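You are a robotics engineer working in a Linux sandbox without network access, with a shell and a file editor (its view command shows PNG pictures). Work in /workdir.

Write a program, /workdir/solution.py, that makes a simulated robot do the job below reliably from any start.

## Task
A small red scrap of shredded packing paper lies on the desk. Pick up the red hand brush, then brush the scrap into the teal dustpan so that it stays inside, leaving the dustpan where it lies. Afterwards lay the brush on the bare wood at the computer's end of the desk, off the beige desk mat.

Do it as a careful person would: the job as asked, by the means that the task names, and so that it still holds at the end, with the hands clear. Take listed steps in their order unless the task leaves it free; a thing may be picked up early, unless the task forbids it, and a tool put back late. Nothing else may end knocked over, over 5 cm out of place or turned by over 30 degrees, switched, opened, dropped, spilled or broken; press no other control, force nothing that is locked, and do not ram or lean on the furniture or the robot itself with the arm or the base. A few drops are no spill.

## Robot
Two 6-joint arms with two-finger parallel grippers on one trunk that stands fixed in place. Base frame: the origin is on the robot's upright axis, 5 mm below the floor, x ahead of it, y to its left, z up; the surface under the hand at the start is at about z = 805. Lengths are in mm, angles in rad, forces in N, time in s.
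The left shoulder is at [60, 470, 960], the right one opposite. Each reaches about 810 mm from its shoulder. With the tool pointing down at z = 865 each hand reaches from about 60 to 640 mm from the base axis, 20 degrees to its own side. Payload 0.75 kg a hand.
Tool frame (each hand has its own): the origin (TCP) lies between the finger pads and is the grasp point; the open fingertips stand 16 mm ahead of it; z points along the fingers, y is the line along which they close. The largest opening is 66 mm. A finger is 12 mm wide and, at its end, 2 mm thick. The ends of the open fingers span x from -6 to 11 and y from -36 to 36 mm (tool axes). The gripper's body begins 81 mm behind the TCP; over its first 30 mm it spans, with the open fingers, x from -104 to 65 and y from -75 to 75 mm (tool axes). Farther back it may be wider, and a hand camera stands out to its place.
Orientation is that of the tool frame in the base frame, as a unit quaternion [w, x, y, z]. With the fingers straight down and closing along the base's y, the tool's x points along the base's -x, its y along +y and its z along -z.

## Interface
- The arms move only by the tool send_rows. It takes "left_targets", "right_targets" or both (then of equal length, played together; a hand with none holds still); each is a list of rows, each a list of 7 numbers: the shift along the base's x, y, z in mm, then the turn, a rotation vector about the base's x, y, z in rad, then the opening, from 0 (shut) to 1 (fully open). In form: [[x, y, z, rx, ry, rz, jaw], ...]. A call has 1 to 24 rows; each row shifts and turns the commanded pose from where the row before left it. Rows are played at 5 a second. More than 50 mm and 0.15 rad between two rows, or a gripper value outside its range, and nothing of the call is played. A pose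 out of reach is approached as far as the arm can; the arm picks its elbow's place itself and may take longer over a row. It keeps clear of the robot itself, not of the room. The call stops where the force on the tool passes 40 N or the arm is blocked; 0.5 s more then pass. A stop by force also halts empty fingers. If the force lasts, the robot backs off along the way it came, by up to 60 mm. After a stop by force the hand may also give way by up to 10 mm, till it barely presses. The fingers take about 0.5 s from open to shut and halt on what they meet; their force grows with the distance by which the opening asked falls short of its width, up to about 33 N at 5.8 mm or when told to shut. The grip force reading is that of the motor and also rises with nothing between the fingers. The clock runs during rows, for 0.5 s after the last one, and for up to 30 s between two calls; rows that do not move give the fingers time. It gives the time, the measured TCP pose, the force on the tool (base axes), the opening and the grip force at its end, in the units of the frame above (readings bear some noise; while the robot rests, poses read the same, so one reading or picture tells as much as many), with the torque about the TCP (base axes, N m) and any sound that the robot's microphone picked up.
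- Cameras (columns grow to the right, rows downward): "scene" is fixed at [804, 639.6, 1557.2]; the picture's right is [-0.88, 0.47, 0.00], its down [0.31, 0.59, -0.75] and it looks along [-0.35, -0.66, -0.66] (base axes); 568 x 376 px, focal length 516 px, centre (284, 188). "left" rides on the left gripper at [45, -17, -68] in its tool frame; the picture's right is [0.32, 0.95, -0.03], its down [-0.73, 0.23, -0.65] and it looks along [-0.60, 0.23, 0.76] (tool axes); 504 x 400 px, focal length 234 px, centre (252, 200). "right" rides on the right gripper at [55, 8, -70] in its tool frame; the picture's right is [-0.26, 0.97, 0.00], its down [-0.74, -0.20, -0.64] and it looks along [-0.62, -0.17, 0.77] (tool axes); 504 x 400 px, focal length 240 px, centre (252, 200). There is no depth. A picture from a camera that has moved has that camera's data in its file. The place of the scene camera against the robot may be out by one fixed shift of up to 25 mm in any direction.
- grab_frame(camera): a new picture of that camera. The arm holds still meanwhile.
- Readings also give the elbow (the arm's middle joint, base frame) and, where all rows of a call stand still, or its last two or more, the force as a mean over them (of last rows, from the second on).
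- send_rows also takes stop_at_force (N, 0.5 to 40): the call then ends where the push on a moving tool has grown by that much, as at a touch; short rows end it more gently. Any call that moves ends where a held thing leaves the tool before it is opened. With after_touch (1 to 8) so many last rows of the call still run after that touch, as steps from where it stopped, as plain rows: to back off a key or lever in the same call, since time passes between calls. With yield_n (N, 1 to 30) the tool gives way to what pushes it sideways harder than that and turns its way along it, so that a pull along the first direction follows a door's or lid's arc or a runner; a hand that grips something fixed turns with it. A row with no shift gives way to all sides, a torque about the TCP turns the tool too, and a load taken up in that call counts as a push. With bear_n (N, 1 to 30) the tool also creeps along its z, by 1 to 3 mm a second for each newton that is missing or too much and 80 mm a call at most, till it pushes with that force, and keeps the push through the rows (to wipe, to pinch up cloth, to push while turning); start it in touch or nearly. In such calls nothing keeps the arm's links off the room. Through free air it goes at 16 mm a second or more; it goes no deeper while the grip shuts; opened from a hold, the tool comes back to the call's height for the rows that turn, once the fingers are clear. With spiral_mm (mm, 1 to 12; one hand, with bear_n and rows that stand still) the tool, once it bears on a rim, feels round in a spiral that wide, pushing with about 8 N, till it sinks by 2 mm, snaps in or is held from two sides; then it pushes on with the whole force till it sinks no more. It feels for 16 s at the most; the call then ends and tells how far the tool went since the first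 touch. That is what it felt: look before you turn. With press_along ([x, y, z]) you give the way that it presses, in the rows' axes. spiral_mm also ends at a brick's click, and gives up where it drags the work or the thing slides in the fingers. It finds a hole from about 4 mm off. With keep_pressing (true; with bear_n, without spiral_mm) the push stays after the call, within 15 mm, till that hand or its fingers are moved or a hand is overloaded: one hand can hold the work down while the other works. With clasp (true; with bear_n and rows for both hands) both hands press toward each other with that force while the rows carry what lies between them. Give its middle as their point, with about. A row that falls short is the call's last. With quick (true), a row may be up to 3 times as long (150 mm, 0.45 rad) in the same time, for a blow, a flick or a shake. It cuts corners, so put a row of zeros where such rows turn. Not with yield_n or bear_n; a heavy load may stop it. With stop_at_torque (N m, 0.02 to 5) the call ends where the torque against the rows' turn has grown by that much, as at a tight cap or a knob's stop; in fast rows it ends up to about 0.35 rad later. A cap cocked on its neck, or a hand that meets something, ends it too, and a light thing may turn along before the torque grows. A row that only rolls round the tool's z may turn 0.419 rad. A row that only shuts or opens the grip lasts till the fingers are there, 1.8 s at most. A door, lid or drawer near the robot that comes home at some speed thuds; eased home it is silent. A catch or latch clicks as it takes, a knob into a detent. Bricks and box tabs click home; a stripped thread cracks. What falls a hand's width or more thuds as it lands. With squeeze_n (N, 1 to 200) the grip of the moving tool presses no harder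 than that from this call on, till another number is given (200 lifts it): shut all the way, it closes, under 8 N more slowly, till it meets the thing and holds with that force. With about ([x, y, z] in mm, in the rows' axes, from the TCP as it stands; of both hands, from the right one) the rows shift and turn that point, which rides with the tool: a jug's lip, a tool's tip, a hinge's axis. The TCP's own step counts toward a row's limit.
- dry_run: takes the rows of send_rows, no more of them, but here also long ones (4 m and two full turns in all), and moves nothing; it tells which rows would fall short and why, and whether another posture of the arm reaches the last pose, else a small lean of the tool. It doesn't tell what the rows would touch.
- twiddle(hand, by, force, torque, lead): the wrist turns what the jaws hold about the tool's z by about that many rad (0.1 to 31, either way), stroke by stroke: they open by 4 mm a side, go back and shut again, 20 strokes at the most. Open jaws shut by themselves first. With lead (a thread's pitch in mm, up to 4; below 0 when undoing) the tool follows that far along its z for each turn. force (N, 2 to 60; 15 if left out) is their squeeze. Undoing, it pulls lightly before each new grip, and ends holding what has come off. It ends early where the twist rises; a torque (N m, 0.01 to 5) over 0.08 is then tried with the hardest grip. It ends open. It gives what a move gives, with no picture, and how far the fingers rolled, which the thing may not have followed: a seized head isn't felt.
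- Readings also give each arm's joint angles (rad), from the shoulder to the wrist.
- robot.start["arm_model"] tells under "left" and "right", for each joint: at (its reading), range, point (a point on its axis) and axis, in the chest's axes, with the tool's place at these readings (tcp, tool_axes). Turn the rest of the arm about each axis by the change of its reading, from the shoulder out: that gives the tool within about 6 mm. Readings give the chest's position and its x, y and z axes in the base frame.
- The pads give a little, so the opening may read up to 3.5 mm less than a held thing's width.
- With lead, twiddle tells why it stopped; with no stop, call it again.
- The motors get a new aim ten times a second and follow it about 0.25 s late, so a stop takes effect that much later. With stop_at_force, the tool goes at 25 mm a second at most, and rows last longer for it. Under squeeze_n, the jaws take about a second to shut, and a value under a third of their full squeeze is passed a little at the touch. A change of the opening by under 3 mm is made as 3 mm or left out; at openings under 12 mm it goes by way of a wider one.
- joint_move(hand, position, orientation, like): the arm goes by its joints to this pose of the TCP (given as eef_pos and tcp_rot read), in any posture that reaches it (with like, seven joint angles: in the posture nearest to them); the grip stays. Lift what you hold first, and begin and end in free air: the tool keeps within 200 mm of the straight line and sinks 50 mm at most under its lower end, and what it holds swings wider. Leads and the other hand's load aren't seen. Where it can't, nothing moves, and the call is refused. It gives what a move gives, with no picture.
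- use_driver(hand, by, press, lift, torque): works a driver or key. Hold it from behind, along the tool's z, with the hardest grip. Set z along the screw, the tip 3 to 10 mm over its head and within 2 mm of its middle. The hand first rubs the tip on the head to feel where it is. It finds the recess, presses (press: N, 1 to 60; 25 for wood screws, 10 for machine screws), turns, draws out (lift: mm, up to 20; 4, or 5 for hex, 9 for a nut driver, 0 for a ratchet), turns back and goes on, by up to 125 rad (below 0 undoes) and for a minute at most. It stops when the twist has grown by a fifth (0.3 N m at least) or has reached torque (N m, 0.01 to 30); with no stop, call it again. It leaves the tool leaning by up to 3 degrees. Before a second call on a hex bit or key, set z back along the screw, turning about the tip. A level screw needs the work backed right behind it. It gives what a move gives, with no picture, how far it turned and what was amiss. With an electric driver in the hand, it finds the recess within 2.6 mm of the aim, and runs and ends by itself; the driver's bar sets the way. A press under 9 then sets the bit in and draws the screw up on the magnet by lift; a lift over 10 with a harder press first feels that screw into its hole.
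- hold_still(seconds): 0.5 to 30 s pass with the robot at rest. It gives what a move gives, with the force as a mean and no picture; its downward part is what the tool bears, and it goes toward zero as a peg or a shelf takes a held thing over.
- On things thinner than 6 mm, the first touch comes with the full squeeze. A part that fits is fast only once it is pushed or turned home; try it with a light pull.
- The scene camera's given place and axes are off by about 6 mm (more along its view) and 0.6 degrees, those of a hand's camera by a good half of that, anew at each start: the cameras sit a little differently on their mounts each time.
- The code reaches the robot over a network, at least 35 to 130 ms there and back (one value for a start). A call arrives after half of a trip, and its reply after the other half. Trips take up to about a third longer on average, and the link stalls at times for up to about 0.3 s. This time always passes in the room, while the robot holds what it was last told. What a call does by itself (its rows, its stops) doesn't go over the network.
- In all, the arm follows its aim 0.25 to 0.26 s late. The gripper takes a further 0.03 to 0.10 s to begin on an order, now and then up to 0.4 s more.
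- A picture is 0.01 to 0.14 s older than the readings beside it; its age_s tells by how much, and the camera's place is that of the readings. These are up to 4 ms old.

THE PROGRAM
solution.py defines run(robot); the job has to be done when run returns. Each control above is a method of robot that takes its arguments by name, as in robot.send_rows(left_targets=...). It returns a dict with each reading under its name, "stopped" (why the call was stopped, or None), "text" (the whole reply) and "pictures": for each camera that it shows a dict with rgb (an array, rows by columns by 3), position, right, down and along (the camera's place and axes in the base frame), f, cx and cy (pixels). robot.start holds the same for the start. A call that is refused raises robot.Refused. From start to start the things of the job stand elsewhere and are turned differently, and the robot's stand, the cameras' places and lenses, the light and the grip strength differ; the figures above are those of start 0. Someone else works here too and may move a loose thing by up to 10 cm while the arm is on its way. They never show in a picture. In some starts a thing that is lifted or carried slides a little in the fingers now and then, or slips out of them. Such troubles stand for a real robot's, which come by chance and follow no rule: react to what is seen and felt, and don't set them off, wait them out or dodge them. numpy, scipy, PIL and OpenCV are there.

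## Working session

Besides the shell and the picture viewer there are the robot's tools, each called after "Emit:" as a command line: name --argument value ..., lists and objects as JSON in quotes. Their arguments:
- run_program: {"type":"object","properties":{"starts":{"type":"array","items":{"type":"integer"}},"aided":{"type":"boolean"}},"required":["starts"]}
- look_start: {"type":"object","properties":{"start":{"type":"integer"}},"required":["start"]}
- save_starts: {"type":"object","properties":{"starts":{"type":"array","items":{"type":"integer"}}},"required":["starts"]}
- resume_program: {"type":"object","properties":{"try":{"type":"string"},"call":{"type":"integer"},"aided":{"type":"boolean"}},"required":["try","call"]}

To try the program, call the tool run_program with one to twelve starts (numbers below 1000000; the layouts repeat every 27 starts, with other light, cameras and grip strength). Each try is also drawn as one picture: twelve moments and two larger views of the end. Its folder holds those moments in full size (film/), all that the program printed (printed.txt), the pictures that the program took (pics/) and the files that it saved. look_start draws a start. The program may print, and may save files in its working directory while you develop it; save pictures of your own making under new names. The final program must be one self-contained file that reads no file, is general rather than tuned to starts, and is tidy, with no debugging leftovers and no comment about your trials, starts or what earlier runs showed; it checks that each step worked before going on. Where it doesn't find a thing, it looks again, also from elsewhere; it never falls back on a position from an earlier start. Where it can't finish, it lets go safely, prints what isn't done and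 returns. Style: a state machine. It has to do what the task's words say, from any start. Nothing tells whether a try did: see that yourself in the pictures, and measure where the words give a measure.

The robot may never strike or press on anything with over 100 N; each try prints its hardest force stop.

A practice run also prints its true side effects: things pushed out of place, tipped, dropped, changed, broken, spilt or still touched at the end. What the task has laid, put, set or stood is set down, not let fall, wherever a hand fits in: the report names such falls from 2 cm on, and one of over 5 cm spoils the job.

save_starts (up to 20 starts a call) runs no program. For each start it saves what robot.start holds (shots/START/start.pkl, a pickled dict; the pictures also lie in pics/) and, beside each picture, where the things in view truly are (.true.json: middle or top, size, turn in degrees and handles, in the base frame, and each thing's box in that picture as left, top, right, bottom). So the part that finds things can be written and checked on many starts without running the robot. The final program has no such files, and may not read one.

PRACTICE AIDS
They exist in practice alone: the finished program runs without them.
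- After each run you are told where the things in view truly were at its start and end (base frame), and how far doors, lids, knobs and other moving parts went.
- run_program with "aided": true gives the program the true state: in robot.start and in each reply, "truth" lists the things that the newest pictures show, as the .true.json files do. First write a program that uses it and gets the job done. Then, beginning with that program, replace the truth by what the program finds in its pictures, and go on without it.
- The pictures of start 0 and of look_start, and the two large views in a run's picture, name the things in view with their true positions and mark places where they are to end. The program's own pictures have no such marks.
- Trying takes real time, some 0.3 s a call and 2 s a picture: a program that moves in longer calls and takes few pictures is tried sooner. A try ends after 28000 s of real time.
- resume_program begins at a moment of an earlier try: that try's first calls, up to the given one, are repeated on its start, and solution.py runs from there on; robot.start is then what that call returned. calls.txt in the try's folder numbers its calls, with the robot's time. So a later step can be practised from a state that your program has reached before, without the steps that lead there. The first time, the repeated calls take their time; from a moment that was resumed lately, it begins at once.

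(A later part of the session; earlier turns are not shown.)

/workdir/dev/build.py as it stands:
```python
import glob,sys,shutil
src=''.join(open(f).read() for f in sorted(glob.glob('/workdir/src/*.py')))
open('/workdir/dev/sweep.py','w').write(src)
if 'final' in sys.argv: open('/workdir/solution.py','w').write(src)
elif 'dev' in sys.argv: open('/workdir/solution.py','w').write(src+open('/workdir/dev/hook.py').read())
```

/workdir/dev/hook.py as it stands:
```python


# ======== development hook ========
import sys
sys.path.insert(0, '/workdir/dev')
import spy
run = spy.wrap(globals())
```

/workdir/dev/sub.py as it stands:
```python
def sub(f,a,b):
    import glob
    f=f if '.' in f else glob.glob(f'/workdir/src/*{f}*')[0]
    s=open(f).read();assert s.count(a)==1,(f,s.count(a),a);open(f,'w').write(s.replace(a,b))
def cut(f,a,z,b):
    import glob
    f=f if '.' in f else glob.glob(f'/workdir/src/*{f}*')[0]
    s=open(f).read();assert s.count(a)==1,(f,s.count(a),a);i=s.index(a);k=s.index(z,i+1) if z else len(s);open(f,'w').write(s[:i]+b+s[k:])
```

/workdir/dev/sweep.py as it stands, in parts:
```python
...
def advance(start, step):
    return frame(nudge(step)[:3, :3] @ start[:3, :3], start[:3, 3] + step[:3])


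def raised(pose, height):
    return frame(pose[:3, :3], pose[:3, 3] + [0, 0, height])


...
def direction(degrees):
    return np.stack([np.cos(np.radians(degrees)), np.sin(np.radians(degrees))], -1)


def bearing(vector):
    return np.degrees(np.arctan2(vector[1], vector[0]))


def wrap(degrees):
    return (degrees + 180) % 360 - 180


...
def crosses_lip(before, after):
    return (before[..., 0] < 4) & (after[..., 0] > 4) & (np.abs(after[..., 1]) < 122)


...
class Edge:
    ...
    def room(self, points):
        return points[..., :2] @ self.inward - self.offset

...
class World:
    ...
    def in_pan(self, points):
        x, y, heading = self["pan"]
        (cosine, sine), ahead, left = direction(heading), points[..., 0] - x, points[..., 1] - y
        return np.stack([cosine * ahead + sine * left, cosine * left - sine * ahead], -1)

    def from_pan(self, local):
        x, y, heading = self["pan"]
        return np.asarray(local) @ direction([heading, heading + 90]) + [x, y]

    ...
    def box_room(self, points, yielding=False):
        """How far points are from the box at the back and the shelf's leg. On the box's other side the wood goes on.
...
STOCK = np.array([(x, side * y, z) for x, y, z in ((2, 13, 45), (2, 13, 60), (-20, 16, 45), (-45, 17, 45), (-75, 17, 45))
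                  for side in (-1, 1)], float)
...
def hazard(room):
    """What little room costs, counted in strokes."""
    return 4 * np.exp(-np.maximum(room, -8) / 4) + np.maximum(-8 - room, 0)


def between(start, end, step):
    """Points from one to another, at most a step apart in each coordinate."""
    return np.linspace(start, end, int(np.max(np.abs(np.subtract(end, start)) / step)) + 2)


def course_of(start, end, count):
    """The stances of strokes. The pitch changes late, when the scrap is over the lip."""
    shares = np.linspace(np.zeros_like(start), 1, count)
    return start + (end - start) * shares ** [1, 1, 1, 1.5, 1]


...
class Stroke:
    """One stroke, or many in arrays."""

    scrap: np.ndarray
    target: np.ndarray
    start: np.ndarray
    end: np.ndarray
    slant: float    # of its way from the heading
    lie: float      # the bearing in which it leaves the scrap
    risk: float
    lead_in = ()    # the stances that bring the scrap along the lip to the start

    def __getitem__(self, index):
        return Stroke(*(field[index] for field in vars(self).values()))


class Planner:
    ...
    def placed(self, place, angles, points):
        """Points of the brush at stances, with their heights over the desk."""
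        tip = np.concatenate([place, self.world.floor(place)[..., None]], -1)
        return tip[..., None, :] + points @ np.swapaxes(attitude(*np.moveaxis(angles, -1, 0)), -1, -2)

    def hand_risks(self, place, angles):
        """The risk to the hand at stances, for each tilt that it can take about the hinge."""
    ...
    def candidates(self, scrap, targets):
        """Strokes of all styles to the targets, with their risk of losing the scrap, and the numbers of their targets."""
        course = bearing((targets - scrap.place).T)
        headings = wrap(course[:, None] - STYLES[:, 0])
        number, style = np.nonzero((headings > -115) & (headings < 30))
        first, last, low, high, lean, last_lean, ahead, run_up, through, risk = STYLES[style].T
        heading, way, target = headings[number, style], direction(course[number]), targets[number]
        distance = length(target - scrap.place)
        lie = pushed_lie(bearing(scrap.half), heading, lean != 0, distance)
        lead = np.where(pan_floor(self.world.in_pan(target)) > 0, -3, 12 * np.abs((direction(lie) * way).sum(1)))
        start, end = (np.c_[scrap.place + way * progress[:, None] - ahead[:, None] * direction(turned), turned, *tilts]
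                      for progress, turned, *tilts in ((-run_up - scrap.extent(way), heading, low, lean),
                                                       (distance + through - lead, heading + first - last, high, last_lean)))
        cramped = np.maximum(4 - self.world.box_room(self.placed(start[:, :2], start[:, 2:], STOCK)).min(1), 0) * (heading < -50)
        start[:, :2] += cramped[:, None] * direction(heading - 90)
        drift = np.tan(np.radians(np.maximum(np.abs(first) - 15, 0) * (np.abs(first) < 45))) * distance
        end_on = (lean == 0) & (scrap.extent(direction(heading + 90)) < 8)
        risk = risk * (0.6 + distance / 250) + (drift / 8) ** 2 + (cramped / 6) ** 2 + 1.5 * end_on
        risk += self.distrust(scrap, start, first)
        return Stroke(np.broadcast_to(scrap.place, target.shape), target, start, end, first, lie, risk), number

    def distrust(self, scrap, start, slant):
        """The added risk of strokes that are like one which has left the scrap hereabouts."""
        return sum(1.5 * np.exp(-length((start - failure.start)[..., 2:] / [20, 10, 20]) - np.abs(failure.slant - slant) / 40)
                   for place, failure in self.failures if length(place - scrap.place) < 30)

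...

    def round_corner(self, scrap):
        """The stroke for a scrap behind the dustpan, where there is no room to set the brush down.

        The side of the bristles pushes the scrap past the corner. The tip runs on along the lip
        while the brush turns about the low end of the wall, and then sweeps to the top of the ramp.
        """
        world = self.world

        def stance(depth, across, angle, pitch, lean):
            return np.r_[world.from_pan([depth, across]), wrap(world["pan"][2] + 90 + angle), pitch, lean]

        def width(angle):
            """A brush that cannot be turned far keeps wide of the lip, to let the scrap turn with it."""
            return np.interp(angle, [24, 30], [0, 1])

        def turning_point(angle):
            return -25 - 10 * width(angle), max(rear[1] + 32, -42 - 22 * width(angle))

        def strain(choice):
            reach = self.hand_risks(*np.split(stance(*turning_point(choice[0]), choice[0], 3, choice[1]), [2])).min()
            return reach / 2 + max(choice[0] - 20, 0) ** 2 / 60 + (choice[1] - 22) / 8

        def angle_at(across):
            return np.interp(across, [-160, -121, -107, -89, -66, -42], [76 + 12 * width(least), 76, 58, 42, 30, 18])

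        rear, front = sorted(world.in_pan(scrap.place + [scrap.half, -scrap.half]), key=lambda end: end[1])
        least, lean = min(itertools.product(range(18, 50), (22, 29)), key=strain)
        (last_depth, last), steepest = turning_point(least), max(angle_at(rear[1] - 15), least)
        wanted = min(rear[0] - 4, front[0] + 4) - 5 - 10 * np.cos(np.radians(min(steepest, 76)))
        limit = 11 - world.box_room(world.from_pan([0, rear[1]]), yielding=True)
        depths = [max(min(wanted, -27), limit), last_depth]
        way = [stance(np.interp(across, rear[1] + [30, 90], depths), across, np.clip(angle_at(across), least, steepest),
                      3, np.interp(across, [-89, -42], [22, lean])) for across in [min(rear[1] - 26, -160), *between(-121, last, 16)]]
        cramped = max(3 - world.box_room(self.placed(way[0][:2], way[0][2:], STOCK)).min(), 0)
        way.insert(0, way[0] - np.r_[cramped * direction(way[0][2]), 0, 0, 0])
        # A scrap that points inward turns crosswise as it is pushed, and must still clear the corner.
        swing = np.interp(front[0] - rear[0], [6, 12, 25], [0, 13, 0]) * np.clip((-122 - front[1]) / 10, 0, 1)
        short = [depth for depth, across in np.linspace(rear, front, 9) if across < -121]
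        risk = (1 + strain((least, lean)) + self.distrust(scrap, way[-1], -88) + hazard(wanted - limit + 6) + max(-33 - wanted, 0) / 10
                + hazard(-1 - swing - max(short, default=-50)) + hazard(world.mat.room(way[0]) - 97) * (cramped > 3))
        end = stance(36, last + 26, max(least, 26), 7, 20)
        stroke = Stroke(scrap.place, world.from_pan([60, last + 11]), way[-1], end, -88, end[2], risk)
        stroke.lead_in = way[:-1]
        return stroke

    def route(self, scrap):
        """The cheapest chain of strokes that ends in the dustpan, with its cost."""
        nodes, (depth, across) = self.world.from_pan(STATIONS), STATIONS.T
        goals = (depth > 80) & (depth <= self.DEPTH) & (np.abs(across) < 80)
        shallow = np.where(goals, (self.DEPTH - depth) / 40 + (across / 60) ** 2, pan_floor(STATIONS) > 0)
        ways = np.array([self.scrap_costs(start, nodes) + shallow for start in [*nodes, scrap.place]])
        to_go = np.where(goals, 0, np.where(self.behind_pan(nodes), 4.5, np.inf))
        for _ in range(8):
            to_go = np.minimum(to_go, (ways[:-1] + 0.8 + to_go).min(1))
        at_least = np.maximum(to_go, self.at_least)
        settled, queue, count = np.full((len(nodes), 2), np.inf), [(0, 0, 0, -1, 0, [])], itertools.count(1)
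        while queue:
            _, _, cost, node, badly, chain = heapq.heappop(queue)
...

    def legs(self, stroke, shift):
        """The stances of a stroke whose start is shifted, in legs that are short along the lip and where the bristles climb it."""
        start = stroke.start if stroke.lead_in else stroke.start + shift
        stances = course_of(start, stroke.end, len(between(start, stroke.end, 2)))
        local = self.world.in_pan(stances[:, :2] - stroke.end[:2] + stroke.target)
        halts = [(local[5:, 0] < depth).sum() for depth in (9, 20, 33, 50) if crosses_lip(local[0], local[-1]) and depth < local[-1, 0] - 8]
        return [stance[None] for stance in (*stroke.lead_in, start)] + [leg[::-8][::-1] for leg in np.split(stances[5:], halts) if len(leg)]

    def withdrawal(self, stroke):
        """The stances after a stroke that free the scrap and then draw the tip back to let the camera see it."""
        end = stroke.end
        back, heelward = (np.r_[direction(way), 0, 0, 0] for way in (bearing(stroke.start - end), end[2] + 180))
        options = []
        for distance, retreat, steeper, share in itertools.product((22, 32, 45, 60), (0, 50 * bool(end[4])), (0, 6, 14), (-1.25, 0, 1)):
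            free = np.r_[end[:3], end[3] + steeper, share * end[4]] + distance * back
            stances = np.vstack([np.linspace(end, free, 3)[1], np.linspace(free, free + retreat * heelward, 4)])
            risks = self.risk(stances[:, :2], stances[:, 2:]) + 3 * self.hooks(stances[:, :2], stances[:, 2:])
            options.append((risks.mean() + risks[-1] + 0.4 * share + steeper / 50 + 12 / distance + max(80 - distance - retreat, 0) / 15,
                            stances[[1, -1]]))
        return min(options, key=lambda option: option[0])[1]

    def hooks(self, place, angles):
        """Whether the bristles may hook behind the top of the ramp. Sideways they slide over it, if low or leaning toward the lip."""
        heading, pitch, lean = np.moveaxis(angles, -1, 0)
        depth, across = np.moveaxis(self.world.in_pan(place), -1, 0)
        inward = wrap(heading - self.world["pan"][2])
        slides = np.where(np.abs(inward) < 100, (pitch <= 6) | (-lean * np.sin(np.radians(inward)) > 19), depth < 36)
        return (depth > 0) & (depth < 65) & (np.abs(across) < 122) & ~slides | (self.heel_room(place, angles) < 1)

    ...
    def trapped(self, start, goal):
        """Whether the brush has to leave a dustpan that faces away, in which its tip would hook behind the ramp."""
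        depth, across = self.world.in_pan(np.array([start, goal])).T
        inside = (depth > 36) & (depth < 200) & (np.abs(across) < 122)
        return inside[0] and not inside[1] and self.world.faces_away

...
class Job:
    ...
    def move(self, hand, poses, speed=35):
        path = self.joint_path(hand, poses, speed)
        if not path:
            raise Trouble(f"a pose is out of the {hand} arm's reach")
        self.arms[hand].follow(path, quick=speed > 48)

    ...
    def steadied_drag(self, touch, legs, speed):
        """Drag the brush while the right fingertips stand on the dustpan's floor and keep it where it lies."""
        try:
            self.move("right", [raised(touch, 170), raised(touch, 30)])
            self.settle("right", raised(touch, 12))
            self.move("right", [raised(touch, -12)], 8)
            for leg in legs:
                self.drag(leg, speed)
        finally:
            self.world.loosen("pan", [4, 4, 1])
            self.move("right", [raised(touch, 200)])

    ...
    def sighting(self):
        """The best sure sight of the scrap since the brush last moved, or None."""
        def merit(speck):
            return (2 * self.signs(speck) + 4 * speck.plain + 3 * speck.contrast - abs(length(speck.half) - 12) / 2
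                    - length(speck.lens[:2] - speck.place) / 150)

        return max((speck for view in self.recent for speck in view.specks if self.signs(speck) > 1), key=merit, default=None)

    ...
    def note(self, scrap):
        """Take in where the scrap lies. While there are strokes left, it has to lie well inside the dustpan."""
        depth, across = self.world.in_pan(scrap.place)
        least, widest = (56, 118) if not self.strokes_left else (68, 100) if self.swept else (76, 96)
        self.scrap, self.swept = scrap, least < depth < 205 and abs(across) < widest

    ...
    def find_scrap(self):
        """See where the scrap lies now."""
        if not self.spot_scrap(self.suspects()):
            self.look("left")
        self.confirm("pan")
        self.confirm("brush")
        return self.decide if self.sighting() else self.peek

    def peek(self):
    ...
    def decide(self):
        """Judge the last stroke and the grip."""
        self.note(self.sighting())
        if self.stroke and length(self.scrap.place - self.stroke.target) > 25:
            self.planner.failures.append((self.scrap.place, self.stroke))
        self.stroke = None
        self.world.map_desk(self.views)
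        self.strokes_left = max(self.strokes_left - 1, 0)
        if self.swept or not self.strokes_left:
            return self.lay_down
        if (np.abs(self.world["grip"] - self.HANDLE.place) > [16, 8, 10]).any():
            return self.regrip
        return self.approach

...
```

```bash
cd /workdir && diff -r dev/src_068 src; cat dev/e58.py; cat dev/clog.sh; cat dev/log.sh; cat dev/sub.py
```

```text
diff -r dev/src_068/40_plan.py src/40_plan.py
21c21,22
<     + [(angle, angle, 22, 22, 0, 0, -12, 32, 0, 0.9 + abs(angle - 180) / 25) for angle in (155, 167, 180, 193, 205)])
---
>     + [(angle, angle, pitch, pitch, 0, 0, -12, 30, 0, pitch / 24 + abs(angle - 180) / 25)
>        for angle in (155, 167, 180, 193, 205) for pitch in (22, 30)])
34c35
< STATIONS = np.array([(depth, side * across) for depth in (-75, -48, -32, -22, -15, 38, 84, 98, 115, 180, 255, 300, 380)
---
> STATIONS = np.array([(depth, side * across) for depth in (-75, -48, -32, -22, -15, 38, 60, 84, 98, 115, 180, 255, 300, 380)
163c164,165
<         cost = 1 + distance / 400 + sum(map(hazard, rooms)).max(0) + crosses_lip(local[0], local[-1]) * (slant / 60) ** 2
---
>         entry = crosses_lip(local[0], local[-1]) * ((slant / 60) ** 2 + 3 * world.faces_away * (local[-1, :, 0] > 70))
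>         cost = 1 + distance / 400 + sum(map(hazard, rooms)).max(0) + entry
185,187c187
<         for place, failure in self.failures:
<             if length(place - scrap.place) < 30:
<                 risk += 1.5 * np.exp(-length((start - failure.start)[:, 2:] / [20, 10, 20]) - np.abs(failure.slant - first) / 40)
---
>         risk += self.distrust(scrap, start, first)
189a190,194
>     def distrust(self, scrap, start, slant):
>         """The added risk of strokes that are like one which has left the scrap hereabouts."""
>         return sum(1.5 * np.exp(-length((start - failure.start)[..., 2:] / [20, 10, 20]) - np.abs(failure.slant - slant) / 40)
>                    for place, failure in self.failures if length(place - scrap.place) < 30)
> 
200c205,206
<         along it. End on, the bristles would catch the lip or the top of the ramp.
---
>         along it. End on, the bristles would catch the lip or the top of the ramp. Behind that top
>         the scrap drops out of the reach of a brush that goes heel first, and has to be drawn on.
209,210c215,218
<         end_on = (lean == 0) * (pan_floor(after) > 0) * (2.5 + 6 * (np.abs(strokes.slant) > 90))
<         return np.where(crosses_lip(before, after), at_lip + 2 * end_on, 3 * (strokes.end[:, 3] > pitch) + end_on)
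---
>         inside, drawn = pan_floor(after) > 0, np.abs(strokes.slant) > 140
>         end_on = (lean == 0) * inside * np.where(drawn & (skew > 40) & (before[0] > 15), 1.5 * (before[0] < 45), 2.5 + 6 * drawn)
>         dropped = (lean != 0) * inside * (skew > 15) * (before[0] < 80) * (after[:, 0] > 70)
>         return np.where(crosses_lip(before, after), at_lip + 2 * end_on + dropped, 3 * (strokes.end[:, 3] > pitch) + end_on + 4 * dropped)
236,237c244,245
<         The side of the bristles pushes the scrap past the corner. The tip runs on along
<         the lip while the brush turns about the low end of the wall, and then sweeps inward.
---
>         The side of the bristles pushes the scrap past the corner. The tip runs on along the lip
>         while the brush turns about the low end of the wall, and then sweeps to the top of the ramp.
244,245c252,257
<         def angle_at(across):
<             return np.interp(across, [-121, -107, -89, -66, -42], [76, 58, 42, 30, 18])
---
>         def width(angle):
>             """A brush that cannot be turned far keeps wide of the lip, to let the scrap turn with it."""
>             return np.interp(angle, [24, 30], [0, 1])
> 
>         def turning_point(angle):
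>             return -25 - 10 * width(angle), max(rear[1] + 32, -42 - 22 * width(angle))
248c260
<             reach = self.hand_risks(*np.split(stance(-26, last, choice[0], 3, choice[1]), [2])).min()
---
>             reach = self.hand_risks(*np.split(stance(*turning_point(choice[0]), choice[0], 3, choice[1]), [2])).min()
250a263,265
>         def angle_at(across):
>             return np.interp(across, [-160, -121, -107, -89, -66, -42], [76 + 12 * width(least), 76, 58, 42, 30, 18])
> 
252d266
<         first, last, steepest = min(rear[1] - 26, -160), max(rear[1] + 32, -42), angle_at(rear[1] - 15)
254c268,269
<         wanted = min(rear[0] - 4, front[0] + 4) - 5 - 10 * np.cos(np.radians(steepest))
---
>         (last_depth, last), steepest = turning_point(least), max(angle_at(rear[1] - 15), least)
>         wanted = min(rear[0] - 4, front[0] + 4) - 5 - 10 * np.cos(np.radians(min(steepest, 76)))
256,259c271,275
<         line = max(min(wanted, -27), limit)
<         way = [stance(np.interp(across, [rear[1] + 30, rear[1] + 90], [line, -25]), across, np.clip(angle_at(across), least, max(steepest, least)),
<                       3, np.interp(across, [-89, -42], [22, lean])) for across in [first, *between(-121, last, 16)]]
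<         end = stance(95, np.clip(45, last, last + 55), max(least, 33), np.clip(7 - last / 7, 6, 13), 17)
---
>         depths = [max(min(wanted, -27), limit), last_depth]
>         way = [stance(np.interp(across, rear[1] + [30, 90], depths), across, np.clip(angle_at(across), least, steepest),
>                       3, np.interp(across, [-89, -42], [22, lean])) for across in [min(rear[1] - 26, -160), *between(-121, last, 16)]]
>         cramped = max(3 - world.box_room(self.placed(way[0][:2], way[0][2:], STOCK)).min(), 0)
>         way.insert(0, way[0] - np.r_[cramped * direction(way[0][2]), 0, 0, 0])
263,264c279,282
<         risk = 1 + strain((least, lean)) + hazard(wanted - limit + 6) + hazard(-1 - swing - max(short, default=-50))
<         stroke = Stroke(scrap.place, end[:2] + 17 * direction(end[2] - 155), way[-1], end, -88, end[2], risk)
---
>         risk = (1 + strain((least, lean)) + self.distrust(scrap, way[-1], -88) + hazard(wanted - limit + 6) + max(-33 - wanted, 0) / 10
>                 + hazard(-1 - swing - max(short, default=-50)) + hazard(world.mat.room(way[0]) - 97) * (cramped > 3))
>         end = stance(36, last + 26, max(least, 26), 7, 20)
>         stroke = Stroke(scrap.place, world.from_pan([60, last + 11]), way[-1], end, -88, end[2], risk)
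274c292
<         to_go = np.where(goals, 0, np.where(self.behind_pan(nodes), 2.5, np.inf))
---
>         to_go = np.where(goals, 0, np.where(self.behind_pan(nodes), 4.5, np.inf))
291c309,310
<                 heapq.heappush(queue, (cost + 1.5 + stroke.risk, next(count), cost + 1.5 + stroke.risk, goals.argmax(), 0, chain + [stroke]))
---
>                 total = cost + 1.5 + stroke.risk
>                 heapq.heappush(queue, (total, next(count), total, length(nodes - stroke.target).argmin(), 0, chain + [stroke]))
320c339
<         back, heelward = (np.r_[direction(way), 0, 0, 0] for way in (bearing(stroke.scrap - stroke.target), end[2] + 180))
---
>         back, heelward = (np.r_[direction(way), 0, 0, 0] for way in (bearing(stroke.start - end), end[2] + 180))
335c354
<         slides = ((pitch <= 6) | (-lean * np.sin(np.radians(inward)) > 19)) & (np.abs(inward) < 100)
---
>         slides = np.where(np.abs(inward) < 100, (pitch <= 6) | (-lean * np.sin(np.radians(inward)) > 19), depth < 36)
diff -r dev/src_068/50_job.py src/50_job.py
15c15
<     HANDLE = Grip((-252, 0, 67), 25, (16, 26))
---
>     HANDLE = Grip((-252, 0, 70), 25, (16, 26))
351c351
<         if (np.abs(self.world["grip"] - self.HANDLE.place) > [16, 8, 12]).any():
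---
>         if (np.abs(self.world["grip"] - self.HANDLE.place) > [16, 8, 10]).any():
403c403,404
<         self.drag(np.vstack(climb[:lead]))
---
>         for leg in climb[:lead]:
>             self.drag(leg)
"true scrap and brush tip in the pan frame by call: run first last"
import sys,pickle,numpy as np
sys.path.insert(0,'/workdir/dev')
from sweep import direction,wrap
def show(run,a,b):
    L=pickle.load(open(f'/workdir/runs/{run}/log.pkl','rb'));T={}
    for n,o in enumerate(L):
        tr=o.get('truth') or []
        if isinstance(tr,dict): tr=tr['things']
        now={t['name']+('_top' if 'top' in t else ''):t for t in tr};T.update(now)
        if a<=n<=b and o['call'][0]=='send_rows':
            P=T['dustpan'];c=np.array(P['centre'][:2])+171.5*direction(P['yaw']);h=P['yaw']+180
            rel=lambda p:((np.array(p[:2])-c)@direction([h,h+90]).T).round().astype(int)
            s='%d %s%d'%(n,[k for k in o['call'][1] if 'targ' in k][0][0],len([v for k,v in o['call'][1].items() if 'targ' in k][0]))
            if 'paper shred' in now: S=now['paper shred'];s+=' S%s a%d t%d'%(rel(S['centre']),(S['yaw']-h)%180,S['tilt'])
            if 'hand brush' in now: B=now['hand brush'];s+=' B%s th%d tilt%d z%d'%(rel(np.array(B['centre'][:2])+138*direction(B['yaw'])),wrap(B['yaw']-h-90),B['tilt'],B['centre'][2]-T['standing desk right end_top']['top'][2])
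            if 'dustpan' in now: s+=' P%s'%np.round([*P['centre'][:2],P['yaw']])
            if 'keycap box' in now and len(sys.argv)>4: s+=' K%s'%np.round([*now['keycap box']['centre'],now['keycap box']['yaw'],now['keycap box']['tilt']])
            print(s.replace('. ',' ').replace('.]',']').replace('  ',' ').replace('[ ','['))
if __name__=='__main__': show(sys.argv[1],int(sys.argv[2]),int(sys.argv[3]))
# log from the first corner stroke on
grep -E '^   (->|TROUBLE|STOP| plan)|^UNCOVER|^PEEK|^LAY|^REGRIP|^TAKE|^EASE' /workdir/runs/$1/spy.txt | grep -B1 -A${2:-20} -m1 CORNER | sed 's/berr.*//; s/ dpan\[0 0 0\]//; s/^ *//; s/ TRUE S/T/; s/ [0-9.]*s |//; s/ t[0-9]*$//' | tr '\n' ' ' | sed 's/plan/\n plan/g' | cut -c1-260; echo
grep -E '^   (->|TROUBLE|STOP| plan)|^UNCOVER|^PEEK|^LAY|^REGRIP|^TAKE' /workdir/runs/$1/spy.txt | sed 's/berr.*//; s/ dpan\[0 0 0\]//; s/^ *//; s/ TRUE S/T/; s/ [0-9.]*s |//' | head -${2:-40} | tr '\n' ' ' | sed 's/plan/\n plan/g' | cut -c1-210; echo
def sub(f,a,b):
    import glob
    f=f if '.' in f else glob.glob(f'/workdir/src/*{f}*')[0]
    s=open(f).read();assert s.count(a)==1,(f,s.count(a),a);open(f,'w').write(s.replace(a,b))
def cut(f,a,z,b):
    import glob
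    f=f if '.' in f else glob.glob(f'/workdir/src/*{f}*')[0]
    s=open(f).read();assert s.count(a)==1,(f,s.count(a),a);i=s.index(a);k=s.index(z,i+1) if z else len(s);open(f,'w').write(s[:i]+b+s[k:])
```

```bash
cd /workdir && cat dev/spy.py; cat dev/e62.py; ls runs | tail -25
```

```text
"wraps the program for development: logs replies, prints comparisons with the truth"
import pickle,time,traceback,os,signal
import numpy as np
def plain(o):
    if type(o).__name__ in('Edge','Scrap','Stroke'): return {'__c':type(o).__name__,**{k:plain(v) for k,v in vars(o).items()}}
    if isinstance(o,(list,tuple)): return type(o)(plain(k) for k in o)
    if isinstance(o,(np.ndarray,set)): return o.copy()
    return o
def unplain(G,o):
    if isinstance(o,dict) and '__c' in o:
        r=object.__new__(G[o['__c']]);r.__dict__.update({k:unplain(G,v) for k,v in o.items() if k!='__c'});return r
    if isinstance(o,(list,tuple)): return type(o)(unplain(G,k) for k in o)
    return o
def parts(job): return dict(job=job,world=job.world,planner=job.planner,**job.arms)
def snap(job): return {n:{k:plain(v) for k,v in vars(o).items() if k not in('robot','arms','left','world','planner','views','recent','index')} for n,o in parts(job).items()}
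def restore(G,run,key,robot=None):
    "the Job of an earlier run at the start of a state (call number, state name)"
    L=pickle.load(open(f'/workdir/runs/{run}/log.pkl','rb'));S=pickle.load(open(f'/workdir/runs/{run}/snap.pkl','rb'))[key]
    class F: start=L[0]
    job=G['Job'](F)
    for n,o in parts(job).items(): o.__dict__.update({k:unplain(G,v) for k,v in S[n].items()})
    w=job.world;k=w.index['grip'].stop
    if len(w.state)>w.index['rise'].stop: w.state=np.delete(w.state,[k,k+1]);w.covariance=np.delete(np.delete(w.covariance,[k,k+1],0),[k,k+1],1)
    job.robot=robot
    for a in job.arms.values(): a.robot=robot
    return job
def wrap(G):
    real=G['run'];Job=G['Job'];World=G['World'];Planner=G['Planner']
    L=[];T={};out=[];J={};SN={}
    i=lambda v:' '.join('%d'%round(float(k)) for k in np.ravel(v))
    def say(*a): out.append(' '.join(map(str,a)))
    def note(o):
        tr=o.get('truth') or []
        if isinstance(tr,dict): tr=tr['things']
        for t in tr: T[t['name']+('_top' if 'top' in t else '')]=t
        if 't' in o: J['t']=o['t']
    class R:
        def __init__(s,r): s.r=r;s.start=r.start;s.Refused=r.Refused;L.append(dict(r.start));note(r.start)
        def __getattr__(s,n):
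            f=getattr(s.r,n)
            def g(**k):
                signal.alarm(0)
                if time.time()-J['t0']>1500 or len(L)>420: raise SystemError('watchdog: too long')
                o=f(**k);signal.alarm(240);d={a:b for a,b in o.items() if a!='pictures'};d['call']=(n,k)
                if n=='grab_frame': d['cam']=k['camera'];d['pic']=dict(o['pictures'][k['camera']])
                L.append(d);note(o)
                if o.get('stopped'): say('   STOP',len(L)-1,o['stopped'][:150])
                return o
            return g
    def tpan():
        P=T['dustpan'];return np.r_[P['centre'][:2]+171.5*G['direction'](P['yaw']),P['yaw']+180]
    def rel(p):
        x,y,h=tpan();return (np.array(p[:2])-[x,y])@G['direction']([h,h+90]).T
    def status(job):
        w=job.world;s=''
        if 'dustpan' in T and 'paper shred' in T:
            J.setdefault('p0',np.r_[T['dustpan']['centre'][:2],T['dustpan']['yaw']]);S=T['paper shred']
            s+=' TRUE S[%s a%d t%d] dpan[%s]'%(i(rel(S['centre'])),(S['yaw']-tpan()[2])%180,S['tilt'],i(G['wrap'](np.r_[T['dustpan']['centre'][:2],T['dustpan']['yaw']]-J['p0'])))
            if 'hand brush' in T and 'brush' in w.known and 'pan' in w.known:
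                B=T['hand brush'];P=w.pose('brush');c=G['apply'](P,[-138,0,39])
                s+=' berr[%s z%d y%.1f]'%(i(w.in_pan(c)-rel(B['centre'])),round(c[2]-w.desk-B['centre'][2]+T['standing desk right end_top']['top'][2]),G['wrap'](G['bearing'](P[:,0])-w['pan'][2]-B['yaw']+tpan()[2]))
            if 'keycap box' in T and w.box and w.box_room(w.from_pan([0,-100]))<90: b=T['keycap box'];s+=' gap %d/%d'%(w.box_room(w.from_pan([0,-100])),(tpan()[:2]-100*G['direction'](tpan()[2]+90)-b['centre'][:2])@G['direction'](b['yaw']-90)-b['size'][1]/2)
        return s
    def state(n):
        f=getattr(Job,n)
        def g(job):
            J['job']=job;SN[len(L)-1,n]=snap(job);say('%s @%d t%d'%(n.upper(),len(L)-1,J.get('t',0)))
            try: r=f(job)
            except G['Trouble'] as e: say('   TROUBLE',e,status(job));raise
            w=job.world
            if n in('find_scrap','peek','uncover','survey','inspect','recover'): say('   ->',('S[%s]'%i(w.in_pan(job.sighting().place)) if w.mat and job.sighting() else 'S?'),status(job),('grip['+i(w['grip'])+'] w%.1f'%job.left.width if w.held else ''))
            return r
        g.__name__=n;setattr(Job,n,g)
    names=list(Job.__dict__);
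    for n in names[names.index('survey'):]:
        if callable(Job.__dict__[n]) and n not in('after_trouble','decide'): state(n)
    m=World.measure;srch=World.search;ln=World.learn
    def learn(w,v,*a):
        pre={t:m(w,t,v)[0] for t in sorted(w.known)};J['s']=[];r=ln(w,v,*a)
        say('    pic',len(L)-1,v.hand[0],''.join(sorted(x[0].replace('b',x[-1].replace('h','b')) for x in v.things)),*['%s(%d %.2f %.1f)'%(t[:2],f.hits,f.agreement,f.surprise) for t,f in pre.items()],*J['s'],*(['sc[%s L%d c%.2f d%d]'%(i(w.in_pan(c.place)),2*G['length'](c.half),c.contrast,G['length'](w.camera(v)[:3,3]-np.r_[c.place,w.desk])) for c in v.specks] if w.mat else []))
        return r
    def search(w,t,v):
        r=srch(w,t,v)
        if r[0]: J['s'].append('found-%s(%d %.2f %.1f)'%(t[:2],r[0].hits,r[0].agreement,r[0].surprise))
        return r
    rg=World.regain_grip
    def regain(w,v):
        r=rg(w,v)
        if r[0]: J['s'].append('slid(%d %.2f %.1f)'%(r[0].hits,r[0].agreement,r[0].surprise))
        return r
    World.learn=learn;World.search=search;World.regain_grip=regain
    dr=Job.drag
    def drag(job,stances,speed=35):
        dr(job,stances,speed);w=job.world;P=w.held_brush(job.left.joints);g=stances[-1];h,l,p=G['Rotation'].from_matrix(P[:3,:3]).as_euler('ZXY',degrees=True)
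        say('    drag',len(L)-1,'to',i([*w.in_pan(g),*g[2:]]),'err',i([*G['direction']([g[2],g[2]+90])@(P[:2,3]-g[:2]),h-g[2],p-g[3],l-g[4]]))
    Job.drag=drag
    rt=Planner.route
    def route(p,s):
        t=time.time();c,ch=rt(p,s);ST=G['STYLES']
        say('    plan %.1f %.1fs'%(c,time.time()-t),*['| %sphi%d/%d h%d p%d-%d r%.0f ->[%s]'%('CORNER '*bool(k.lead_in),k.slant,round(k.slant+k.start[2]-k.end[2]),k.start[2],k.start[3],k.end[3],k.risk,i(p.world.in_pan(k.target))) for k in ch[:1]],'+%d'%(len(ch)-1))
        return c,ch
    Planner.route=route
    def run(robot):
        def bark(*a): raise SystemError('watchdog: stuck')
        J['t0']=time.time();signal.signal(signal.SIGALRM,bark);signal.alarm(240)
        try: real(R(robot))
        except BaseException: say(traceback.format_exc()[-700:])
        finally:
            signal.alarm(0);pickle.dump(L,open('log.pkl','wb'));pickle.dump(SN,open('snap.pkl','wb'));open('spy.txt','w').write('\n'.join(out)+'\n')
            print('strokes',sum(l.startswith('SWEEP') for l in out),'troubles',sum('TROUBLE' in l for l in out),'t',J.get('t'),'wall',int(time.time()-J['t0']),'cpu',int(time.process_time()));print(out[-1][:110])
    return run
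"corner strokes: per call hand height, implied pitch and tip height, scrap"
import sys,pickle,glob,numpy as np,sweep,spy
from sweep import *
def go(run):
    L=pickle.load(open(f'/workdir/runs/{run}/log.pkl','rb'));S=pickle.load(open(f'/workdir/runs/{run}/snap.pkl','rb'));ks=list(S)
    for i,k in enumerate(ks[:-1]):
        if k[1]!='push_in' or not S[k]['job']['stroke'].get('lead_in'): continue
        job=spy.restore(vars(sweep),run,k);w=job.world;out=[]
        for n in range(k[0]+1,ks[i+1][0]+1):
            o=L[n];tr=o.get('truth') or []
            if isinstance(tr,dict): tr=tr['things']
            T={t['name']+('_top' if 'top' in t else ''):t for t in tr}
            if 'left_targets' not in o['call'][1] or not all(x in T for x in('hand brush','dustpan','paper shred')): continue
            job.left.read(o);z=w.tool('left',job.left.joints)[2,3]-w.desk;B=T['hand brush'];zc=B['centre'][2]-T['standing desk right end_top']['top'][2]
            c=np.cos(np.radians(B['tilt']));g=w['grip'];sp=(z-zc-(g[2]-39)*c)/(-g[0]-138)
            P=T['dustpan'];pc=np.array(P['centre'][:2])+171.5*direction(P['yaw']);h=P['yaw']+180;s=T['paper shred'];uv=(np.array(s['centre'][:2])-pc)@direction([h,h+90]).T
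            out.append('h%d c%d t%d S%d,%d,%d'%(z,zc,zc-138*sp-39*c,*uv.round(),(s['yaw']-h)%180))
        if out: print(run[:3],run[9:],int(run[9:])%27,' | '.join(out[-3:]))
for r in sys.argv[1:]:
    for d in sorted(glob.glob(f'/workdir/runs/{r}_start*')): go(d.split('/')[-1])
063_start435
064_start484
065_start435
066_start482
067_start462
068_start488
068_start489
068_start499
068_start502
068_start505
068_start509
068_start510
068_start511
068_start516
068_start538
069_start542
069_start543
069_start553
069_start556
069_start559
069_start563
069_start564
069_start565
069_start590
069_start592
```

```bash
cd /workdir && rm -rf dev/src_069 && cp -r src dev/src_069 && cat > dev/ed.py <<'EOF'
from sub import *
cut('plan','    def round_corner(self, scrap):','    def route(self, scrap):','''    def round_corner(self, scrap):
        """The stroke for a scrap behind the dustpan, where there is no room to set the brush down.

        The side of the bristles pushes the scrap past the corner. The tip runs on along the lip
        while the brush turns about the low end of the wall, and then sweeps to the top of the ramp.
        """
        world = self.world

        def stance(depth, across, angle, pitch, lean):
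            return np.r_[world.from_pan([depth, across]), wrap(world["pan"][2] + 90 + angle), pitch, lean]

        def strain(choice):
            reach = self.hand_risks(*np.split(stance(-25, last, choice[0], 2.5, choice[1]), [2])).min()
            return reach / 2 + max(choice[0] - 20, 0) ** 2 / 50 + (choice[1] - 22) / 8

        def angle_at(across):
            return np.interp(across, [-148, -121, -107, -89, -66, -42], [88, 76, 58, 42, 30, 18])

        rear, front = sorted(world.in_pan(scrap.place + [scrap.half, -scrap.half]), key=lambda end: end[1])
        first, last = min(rear[1] - 26, -160), max(rear[1] + 26, -57)
        least, lean = min(itertools.product(range(18, 50), (22, 30)), key=strain)
        steepest = max(angle_at(rear[1] - 15), least)
        wanted = min(rear[0] - 4, front[0] + 4) - 5 - 10 * np.cos(np.radians(min(steepest, 76)))
        limit = 11 - world.box_room(world.from_pan([0, rear[1]]), yielding=True)
        depths = [max(min(wanted, -27), limit), -25]
        way = [stance(np.interp(across, rear[1] + [30, 90], depths), across, np.clip(angle_at(across), least, steepest),
                      3, np.interp(across, [-89, -57], [22, lean])) for across in [first, -148, *between(-121, last, 17)]]
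        cramped = max(3 - world.box_room(self.placed(way[0][:2], way[0][2:], STOCK)).min(), 0)
        start, end = stance(-25, last + 1, least, 2.5, lean), stance(36, last + 27, max(least, 26), 7, 20)
        # A scrap that points inward turns crosswise as it is pushed, and must still clear the corner.
        swing = np.interp(front[0] - rear[0], [6, 12, 25], [0, 13, 0]) * np.clip((-122 - front[1]) / 10, 0, 1)
        short = [depth for depth, across in np.linspace(rear, front, 9) if across < -121]
        risk = (1 + strain((least, lean)) + self.distrust(scrap, start, -88) + hazard(wanted - limit + 6) + max(-33 - wanted, 0) / 10
                + hazard(-1 - swing - max(short, default=-50)) + hazard(world.mat.room(way[0]) - 97) * (cramped > 3))
        stroke = Stroke(scrap.place, world.from_pan([60, last + 17]), start, end, -88, end[2], risk)
        stroke.lead_in = [way[0] - np.r_[cramped * direction(way[0][2]), 0, 0, 0], *way]
        stroke.lead_out = [stance(22, last + 21, max(least, 26), 14, 0), stance(17, last + 24, 65, 28, 0)]
        return stroke

''')
sub('plan','''    lead_in = ()    # the stances that bring the scrap along the lip to the start
''','''    lead_in = ()    # the stances that bring the scrap along the lip to the start
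    lead_out = ()   # and those that follow such a stroke
''')
cut('plan','    def legs(self, stroke, shift):','    def hooks(','''    def legs(self, stroke, shift):
        """The stances of a stroke whose start is shifted, in legs that are short along the lip and where the bristles climb it."""
        if stroke.lead_in:
            return [stance[None] for stance in (*stroke.lead_in, stroke.start)] + [course_of(stroke.start, stroke.end, 4)[1:]]
        start = stroke.start + shift
        stances = course_of(start, stroke.end, len(between(start, stroke.end, 2)))
        local = self.world.in_pan(stances[:, :2] - stroke.end[:2] + stroke.target)
        halts = [(local[5:, 0] < depth).sum() for depth in (9, 20, 33, 50) if crosses_lip(local[0], local[-1]) and depth < local[-1, 0] - 8]
        return [start[None]] + [leg[::-8][::-1] for leg in np.split(stances[5:], halts) if len(leg)]

    def withdrawal(self, stroke):
        """The stances after a stroke that free the scrap and then draw the tip back to let the camera see it."""
        if stroke.lead_out:
            return np.array(stroke.lead_out)
        end = stroke.end
        back, heelward = (np.r_[direction(way), 0, 0, 0] for way in (bearing(stroke.start - end), end[2] + 180))
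        farthest = max(self.world.in_pan(end)[0] - 68, 8) if self.trapped(end, end + 90 * back) else 60
        options = []
        for distance, retreat, steeper, share in itertools.product(np.minimum((22, 32, 45, 60), farthest), (0, 50 * bool(end[4])),
                                                                   (0, 6, 14), (-1.25, 0, 1)):
            free = np.r_[end[:3], end[3] + steeper, share * end[4]] + distance * back
            stances = np.vstack([np.linspace(end, free, 3)[1], np.linspace(free, free + retreat * heelward, 4)])
            risks = self.risk(stances[:, :2], stances[:, 2:]) + 3 * self.hooks(stances[:, :2], stances[:, 2:])
            covered = max(80 - distance - retreat - steeper * (abs(stroke.slant) > 140), 0) / 15
            options.append((risks.mean() + risks[-1] + 0.4 * share + steeper / 50 + 12 / distance + covered, stances[[1, -1]]))
        return min(options, key=lambda option: option[0])[1]

''')
sub('plan','''        goals = (depth > 80) & (depth <= self.DEPTH) & (np.abs(across) < 80)
        shallow = np.where(goals, (self.DEPTH - depth) / 40''','''        goals = (depth > 80) & (depth <= self.DEPTH) & (np.abs(across) < 80)
        shallow = np.where(goals, (self.DEPTH - depth) / 40 + self.world.faces_away * (depth < 90)''')
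sub('job','''            self.move("right", [raised(touch, -12)], 8)
''','''            self.move("right", [advance(touch, press)], 8)
''')
sub('job','''        try:
            self.move("right", [raised(touch, 170)''','''        press = np.r_[3 * direction(bearing(self.arms["right"].shoulder - touch[:3, 3])), -12, 0, 0, 0]
        try:
            self.move("right", [raised(touch, 170)''')
sub('job','''        """See where the scrap lies now."""''','''        """See where the scrap lies now. Swept round the corner, it may lie hidden behind the top of the ramp."""''')
sub('job','''        return self.decide if self.sighting() else self.peek
''','''        return self.decide if self.sighting() or self.stroke and self.stroke.lead_in else self.peek
''')
sub('job','''        self.note(self.sighting())
''','''        self.note(self.sighting() or self.scrap)
''')
EOF
cd dev && python ed.py && python build.py dev && cat e10.py && for r in 542 543 556 559 564 565; do sh clog.sh 069_start$r 12; done
```

```text
from tw import *
import time
ims=[];ss=list(map(int,sys.argv[1:])) or list(range(27))
for s in ss:
    w,S=world(s);p=Planner(w)
    t=time.time();c,ch=p.route(S);im=sketch(w)
    print(s,'%.1f %.1fs'%(c,time.time()-t),w.in_pan(S.place).round(),*['| %sphi%d/%d h%d p%d-%d r%.1f >%d,%d a%d'%('C '*bool(k.lead_in),k.slant,round(k.slant+k.start[2]-k.end[2]),k.start[2],k.start[3],k.end[3],k.risk,*w.in_pan(k.target).round(),(k.lie-w['pan'][2])%180) for k in ch])
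    for k in ch: stance(im,k.start,(0,180,0));stance(im,k.end,(0,0,255));cv2.arrowedLine(im,F(k.scrap),F(k.target),(255,0,0),2)
    ims.append(im)
mont(ims,'/workdir/dev/m.png',min(7,len(ss)),.35 if len(ss)>8 else .6,ss)
-> S[-31 -168] T[-29 -169 a86 t0]  
 plan 6.7 CORNER phi-88/-94 h-70 p3-7 r2 ->[60 -31] +1 -> S? T[54 -31 a104 t90] dpan[-5 -10 1]  PEEK @78 -> S? T[54 -31 a104 t90] dpan[-5 -10 1]  UNCOVER @85 -> S[52 -31] T[54 -31 a104 t90] dpan[-5 -10 1]  
 plan 3.3 phi180/180 h-12 p30-30 r2 ->[115 -45] +0 -> S[120 -36] T[120 -40 a77 t90] dpan[-3 -8 1]  LAY_DOWN @115 -> S[120 -39] T[121 -40 a77 t90] dpan[-2 -7 0]  

-> S[-21 -161] T[-19 -161 a89 t0]  
 plan 6.7 CORNER phi-88/-93 h-72 p3-7 r2 ->[60 -31] +1 -> S[54 -34] T[52 -34 a138 t9] dpan[-6 -6 -1]  
 plan 5.5 phi180/180 h-25 p22-22 r3 ->[84 -45] +0 -> S? T[89 -34 a135 t0] dpan[25 -10 -7]  PEEK @88 -> S[89 -35] T[89 -33 a135 t0] dpan[25 -10 -7]  LAY_DOWN @92 -> S[89 -35] T[88 -35 a136 t0] dpan[25 -10 -8]  

-> S[-32 -165] T[-29 -166 a82 t0]  
 plan 7.4 CORNER phi-88/-94 h-69 p3-7 r2 ->[60 -31] +1 -> S? T[54 -25 a111 t90] dpan[-4 -7 0]  PEEK @74 -> S? T[54 -25 a111 t90] dpan[-4 -7 0]  UNCOVER @81 TROUBLE the scrap is not in sight T[54 -25 a111 t90] dpan[-4 -7 0]  -> S? T[54 -25 a111 t90] dpan[-4 -7 
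 plan 3.9 phi180/180 h-29 p22-22 r1 ->[84 -45] +0 -> S? T[88 -25 a102 t90] dpan[17 -9 -4]  PEEK @138 -> S[86 -25] T[87 -25 a102 t90] dpan[17 -9 -4]  LAY_DOWN @141 

-> S[-18 -167] T[248 -159 a76 t0]  
 plan 5.9 CORNER phi-88/-94 h-71 p3-7 r1 ->[60 -31] +1 -> S[51 -30] T[248 -159 a76 t0]  
 plan 3.7 phi180/180 h-24 p22-22 r1 ->[84 -45] +0 -> S[98 -29] T[248 -159 a76 t0]  LAY_DOWN @122 -> S[102 -35] T[248 -159 a76 t0]  

-> S[-16 -165] T[-15 -166 a86 t0]  
 plan 5.8 CORNER phi-88/-96 h-73 p3-7 r1 ->[60 -31] +1 -> S? T[-8 -60 a140 t174] dpan[-4 -11 1]  PEEK @75 -> S? T[-8 -60 a140 t174] dpan[-4 -11 1]  UNCOVER @83 -> S[-2 -119] T[-8 -60 a140 t174] dpan[-4 -11 1]  
 plan 7.7 CORNER phi-88/-96 h-72 p3-7 r3 ->[60 -31] +1 -> S[63 -62] T[64 -62 a103 t180] dpan[-7 -17 1]  
 plan 3.8 phi180/180 h-6 p30-30 r1 ->[98 -66] +0 -> S[104 -61] T[104 -64 a82 t180] dpan[5 -14 0]  LAY_DOWN @123 -> S[104 -65] T[103 -65 a82 t180] dpan[9 -14 -1]  

-> S[-11 -162] T[-10 -161 a91 t0]  
 plan 11.1 CORNER phi-88/-94 h-69 p3-7 r6 ->[60 -31] +1 -> S[58 -35] T[58 -32 a117 t0] dpan[-3 -11 1]  
 plan 3.9 phi180/180 h-19 p22-22 r2 ->[84 -45] +0 -> S[107 -30] T[100 -35 a31 t0] dpan[21 -11 -4]  LAY_DOWN @93 -> S[102 -35] T[101 -34 a35 t0] dpan[22 -11 -3]  
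```

```bash
cd /workdir/dev && python e10.py 2 3 13 16 19 23 24 25 | cut -c1-330; cat build.py
```

```text
2 11.9 6.3s [376. -89.] | phi100/100 h-64 p4-4 r1.7 >255,-178 a37 | phi0/0 h-4 p12-12 r0.9 >-15,-160 a86 | C phi-88/-95 h-72 p2-7 r1.1 >60,-40 a116 | phi193/193 h-14 p30-30 r1.5 >98,-45 a77
3 13.6 4.6s [410. -62.] | phi100/100 h-68 p4-4 r0.0 >255,-178 a177 | phi0/0 h-8 p12-12 r2.6 >-15,-160 a86 | C phi-88/-92 h-73 p2-7 r1.7 >60,-40 a116 | phi205/205 h-30 p22-22 r2.3 >98,-45 a65
13 11.4 6.4s [ 381. -144.] | phi88/88 h-82 p4-4 r0.0 >255,-178 a107 | phi0/0 h-13 p12-12 r1.0 >-15,-160 a86 | C phi-88/-92 h-78 p2-7 r1.5 >60,-40 a116 | phi205/205 h-34 p22-22 r2.3 >98,-45 a65
16 11.7 6.1s [ 346. -239.] | phi8/8 h-49 p12-12 r0.7 >255,-160 a40 | phi8/8 h-8 p12-12 r1.1 >-15,-160 a82 | C phi-88/-94 h-70 p2-7 r1.2 >60,-40 a116 | phi205/205 h-25 p30-30 r2.5 >115,-45 a65
19 15.0 6.3s [347. -47.] | phi100/100 h-80 p2-2 r2.5 >255,-84 a101 | phi88/88 h0 p10-10 r0.9 >255,-178 a101 | phi0/0 h-5 p12-12 r0.9 >-15,-160 a86 | C phi-88/-94 h-72 p2-7 r1.1 >60,-40 a116 | phi180/180 h-22 p30-30 r1.5 >115,-66 a69
23 13.6 5.1s [ 413. -102.] | phi88/88 h-83 p10-10 r0.6 >255,-178 a117 | phi0/0 h-24 p12-12 r1.0 >-15,-160 a86 | C phi-88/-88 h-83 p2-7 r3.8 >60,-40 a118 | phi193/193 h-34 p30-30 r1.9 >115,-45 a76
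24 9.6 5.1s [ 306. -140.] | phi88/88 h-53 p4-4 r0.0 >255,-178 a60 | phi0/0 h-5 p12-12 r0.9 >-15,-160 a86 | C phi-88/-96 h-74 p2-7 r1.1 >60,-40 a116 | phi180/180 h-2 p30-30 r1.5 >115,-45 a90
25 13.9 4.2s [398.  -4.] | phi88/88 h-37 p6-6 r1.1 >255,-178 a142 | phi0/0 h-6 p12-12 r1.8 >-15,-146 a83 | C phi-88/-96 h-72 p2-7 r1.6 >60,-40 a116 | phi205/205 h-25 p30-30 r2.5 >115,-45 a65
import glob,sys,shutil
src=''.join(open(f).read() for f in sorted(glob.glob('/workdir/src/*.py')))
open('/workdir/dev/sweep.py','w').write(src)
if 'final' in sys.argv: open('/workdir/solution.py','w').write(src)
elif 'dev' in sys.argv: open('/workdir/solution.py','w').write(src+open('/workdir/dev/hook.py').read())
```

```bash
cd /workdir/dev && cat > ed.py <<'EOF'
from sub import *
sub('plan','''        drift = np.tan(np.radians(np.maximum(np.abs(first) - 15, 0) * (np.abs(first) < 45))) * distance
''','''        drift = np.tan(np.radians(np.maximum(np.abs(wrap(2 * first)) / 2 - 15, 0) * (lean == 0))) * distance
''')
EOF
python ed.py && python build.py dev && python e10.py 3 13 25 | sed 's/.*| C/C/'
```

```text
C phi-88/-92 h-73 p2-7 r1.7 >60,-40 a116 | phi205/205 h-30 p22-22 r3.0 >98,-45 a65
C phi-88/-92 h-78 p2-7 r1.5 >60,-40 a116 | phi205/205 h-34 p22-22 r3.0 >98,-45 a65
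C phi-88/-96 h-72 p2-7 r1.6 >60,-40 a116 | phi180/180 h-28 p30-30 r1.7 >98,-66 a61
```

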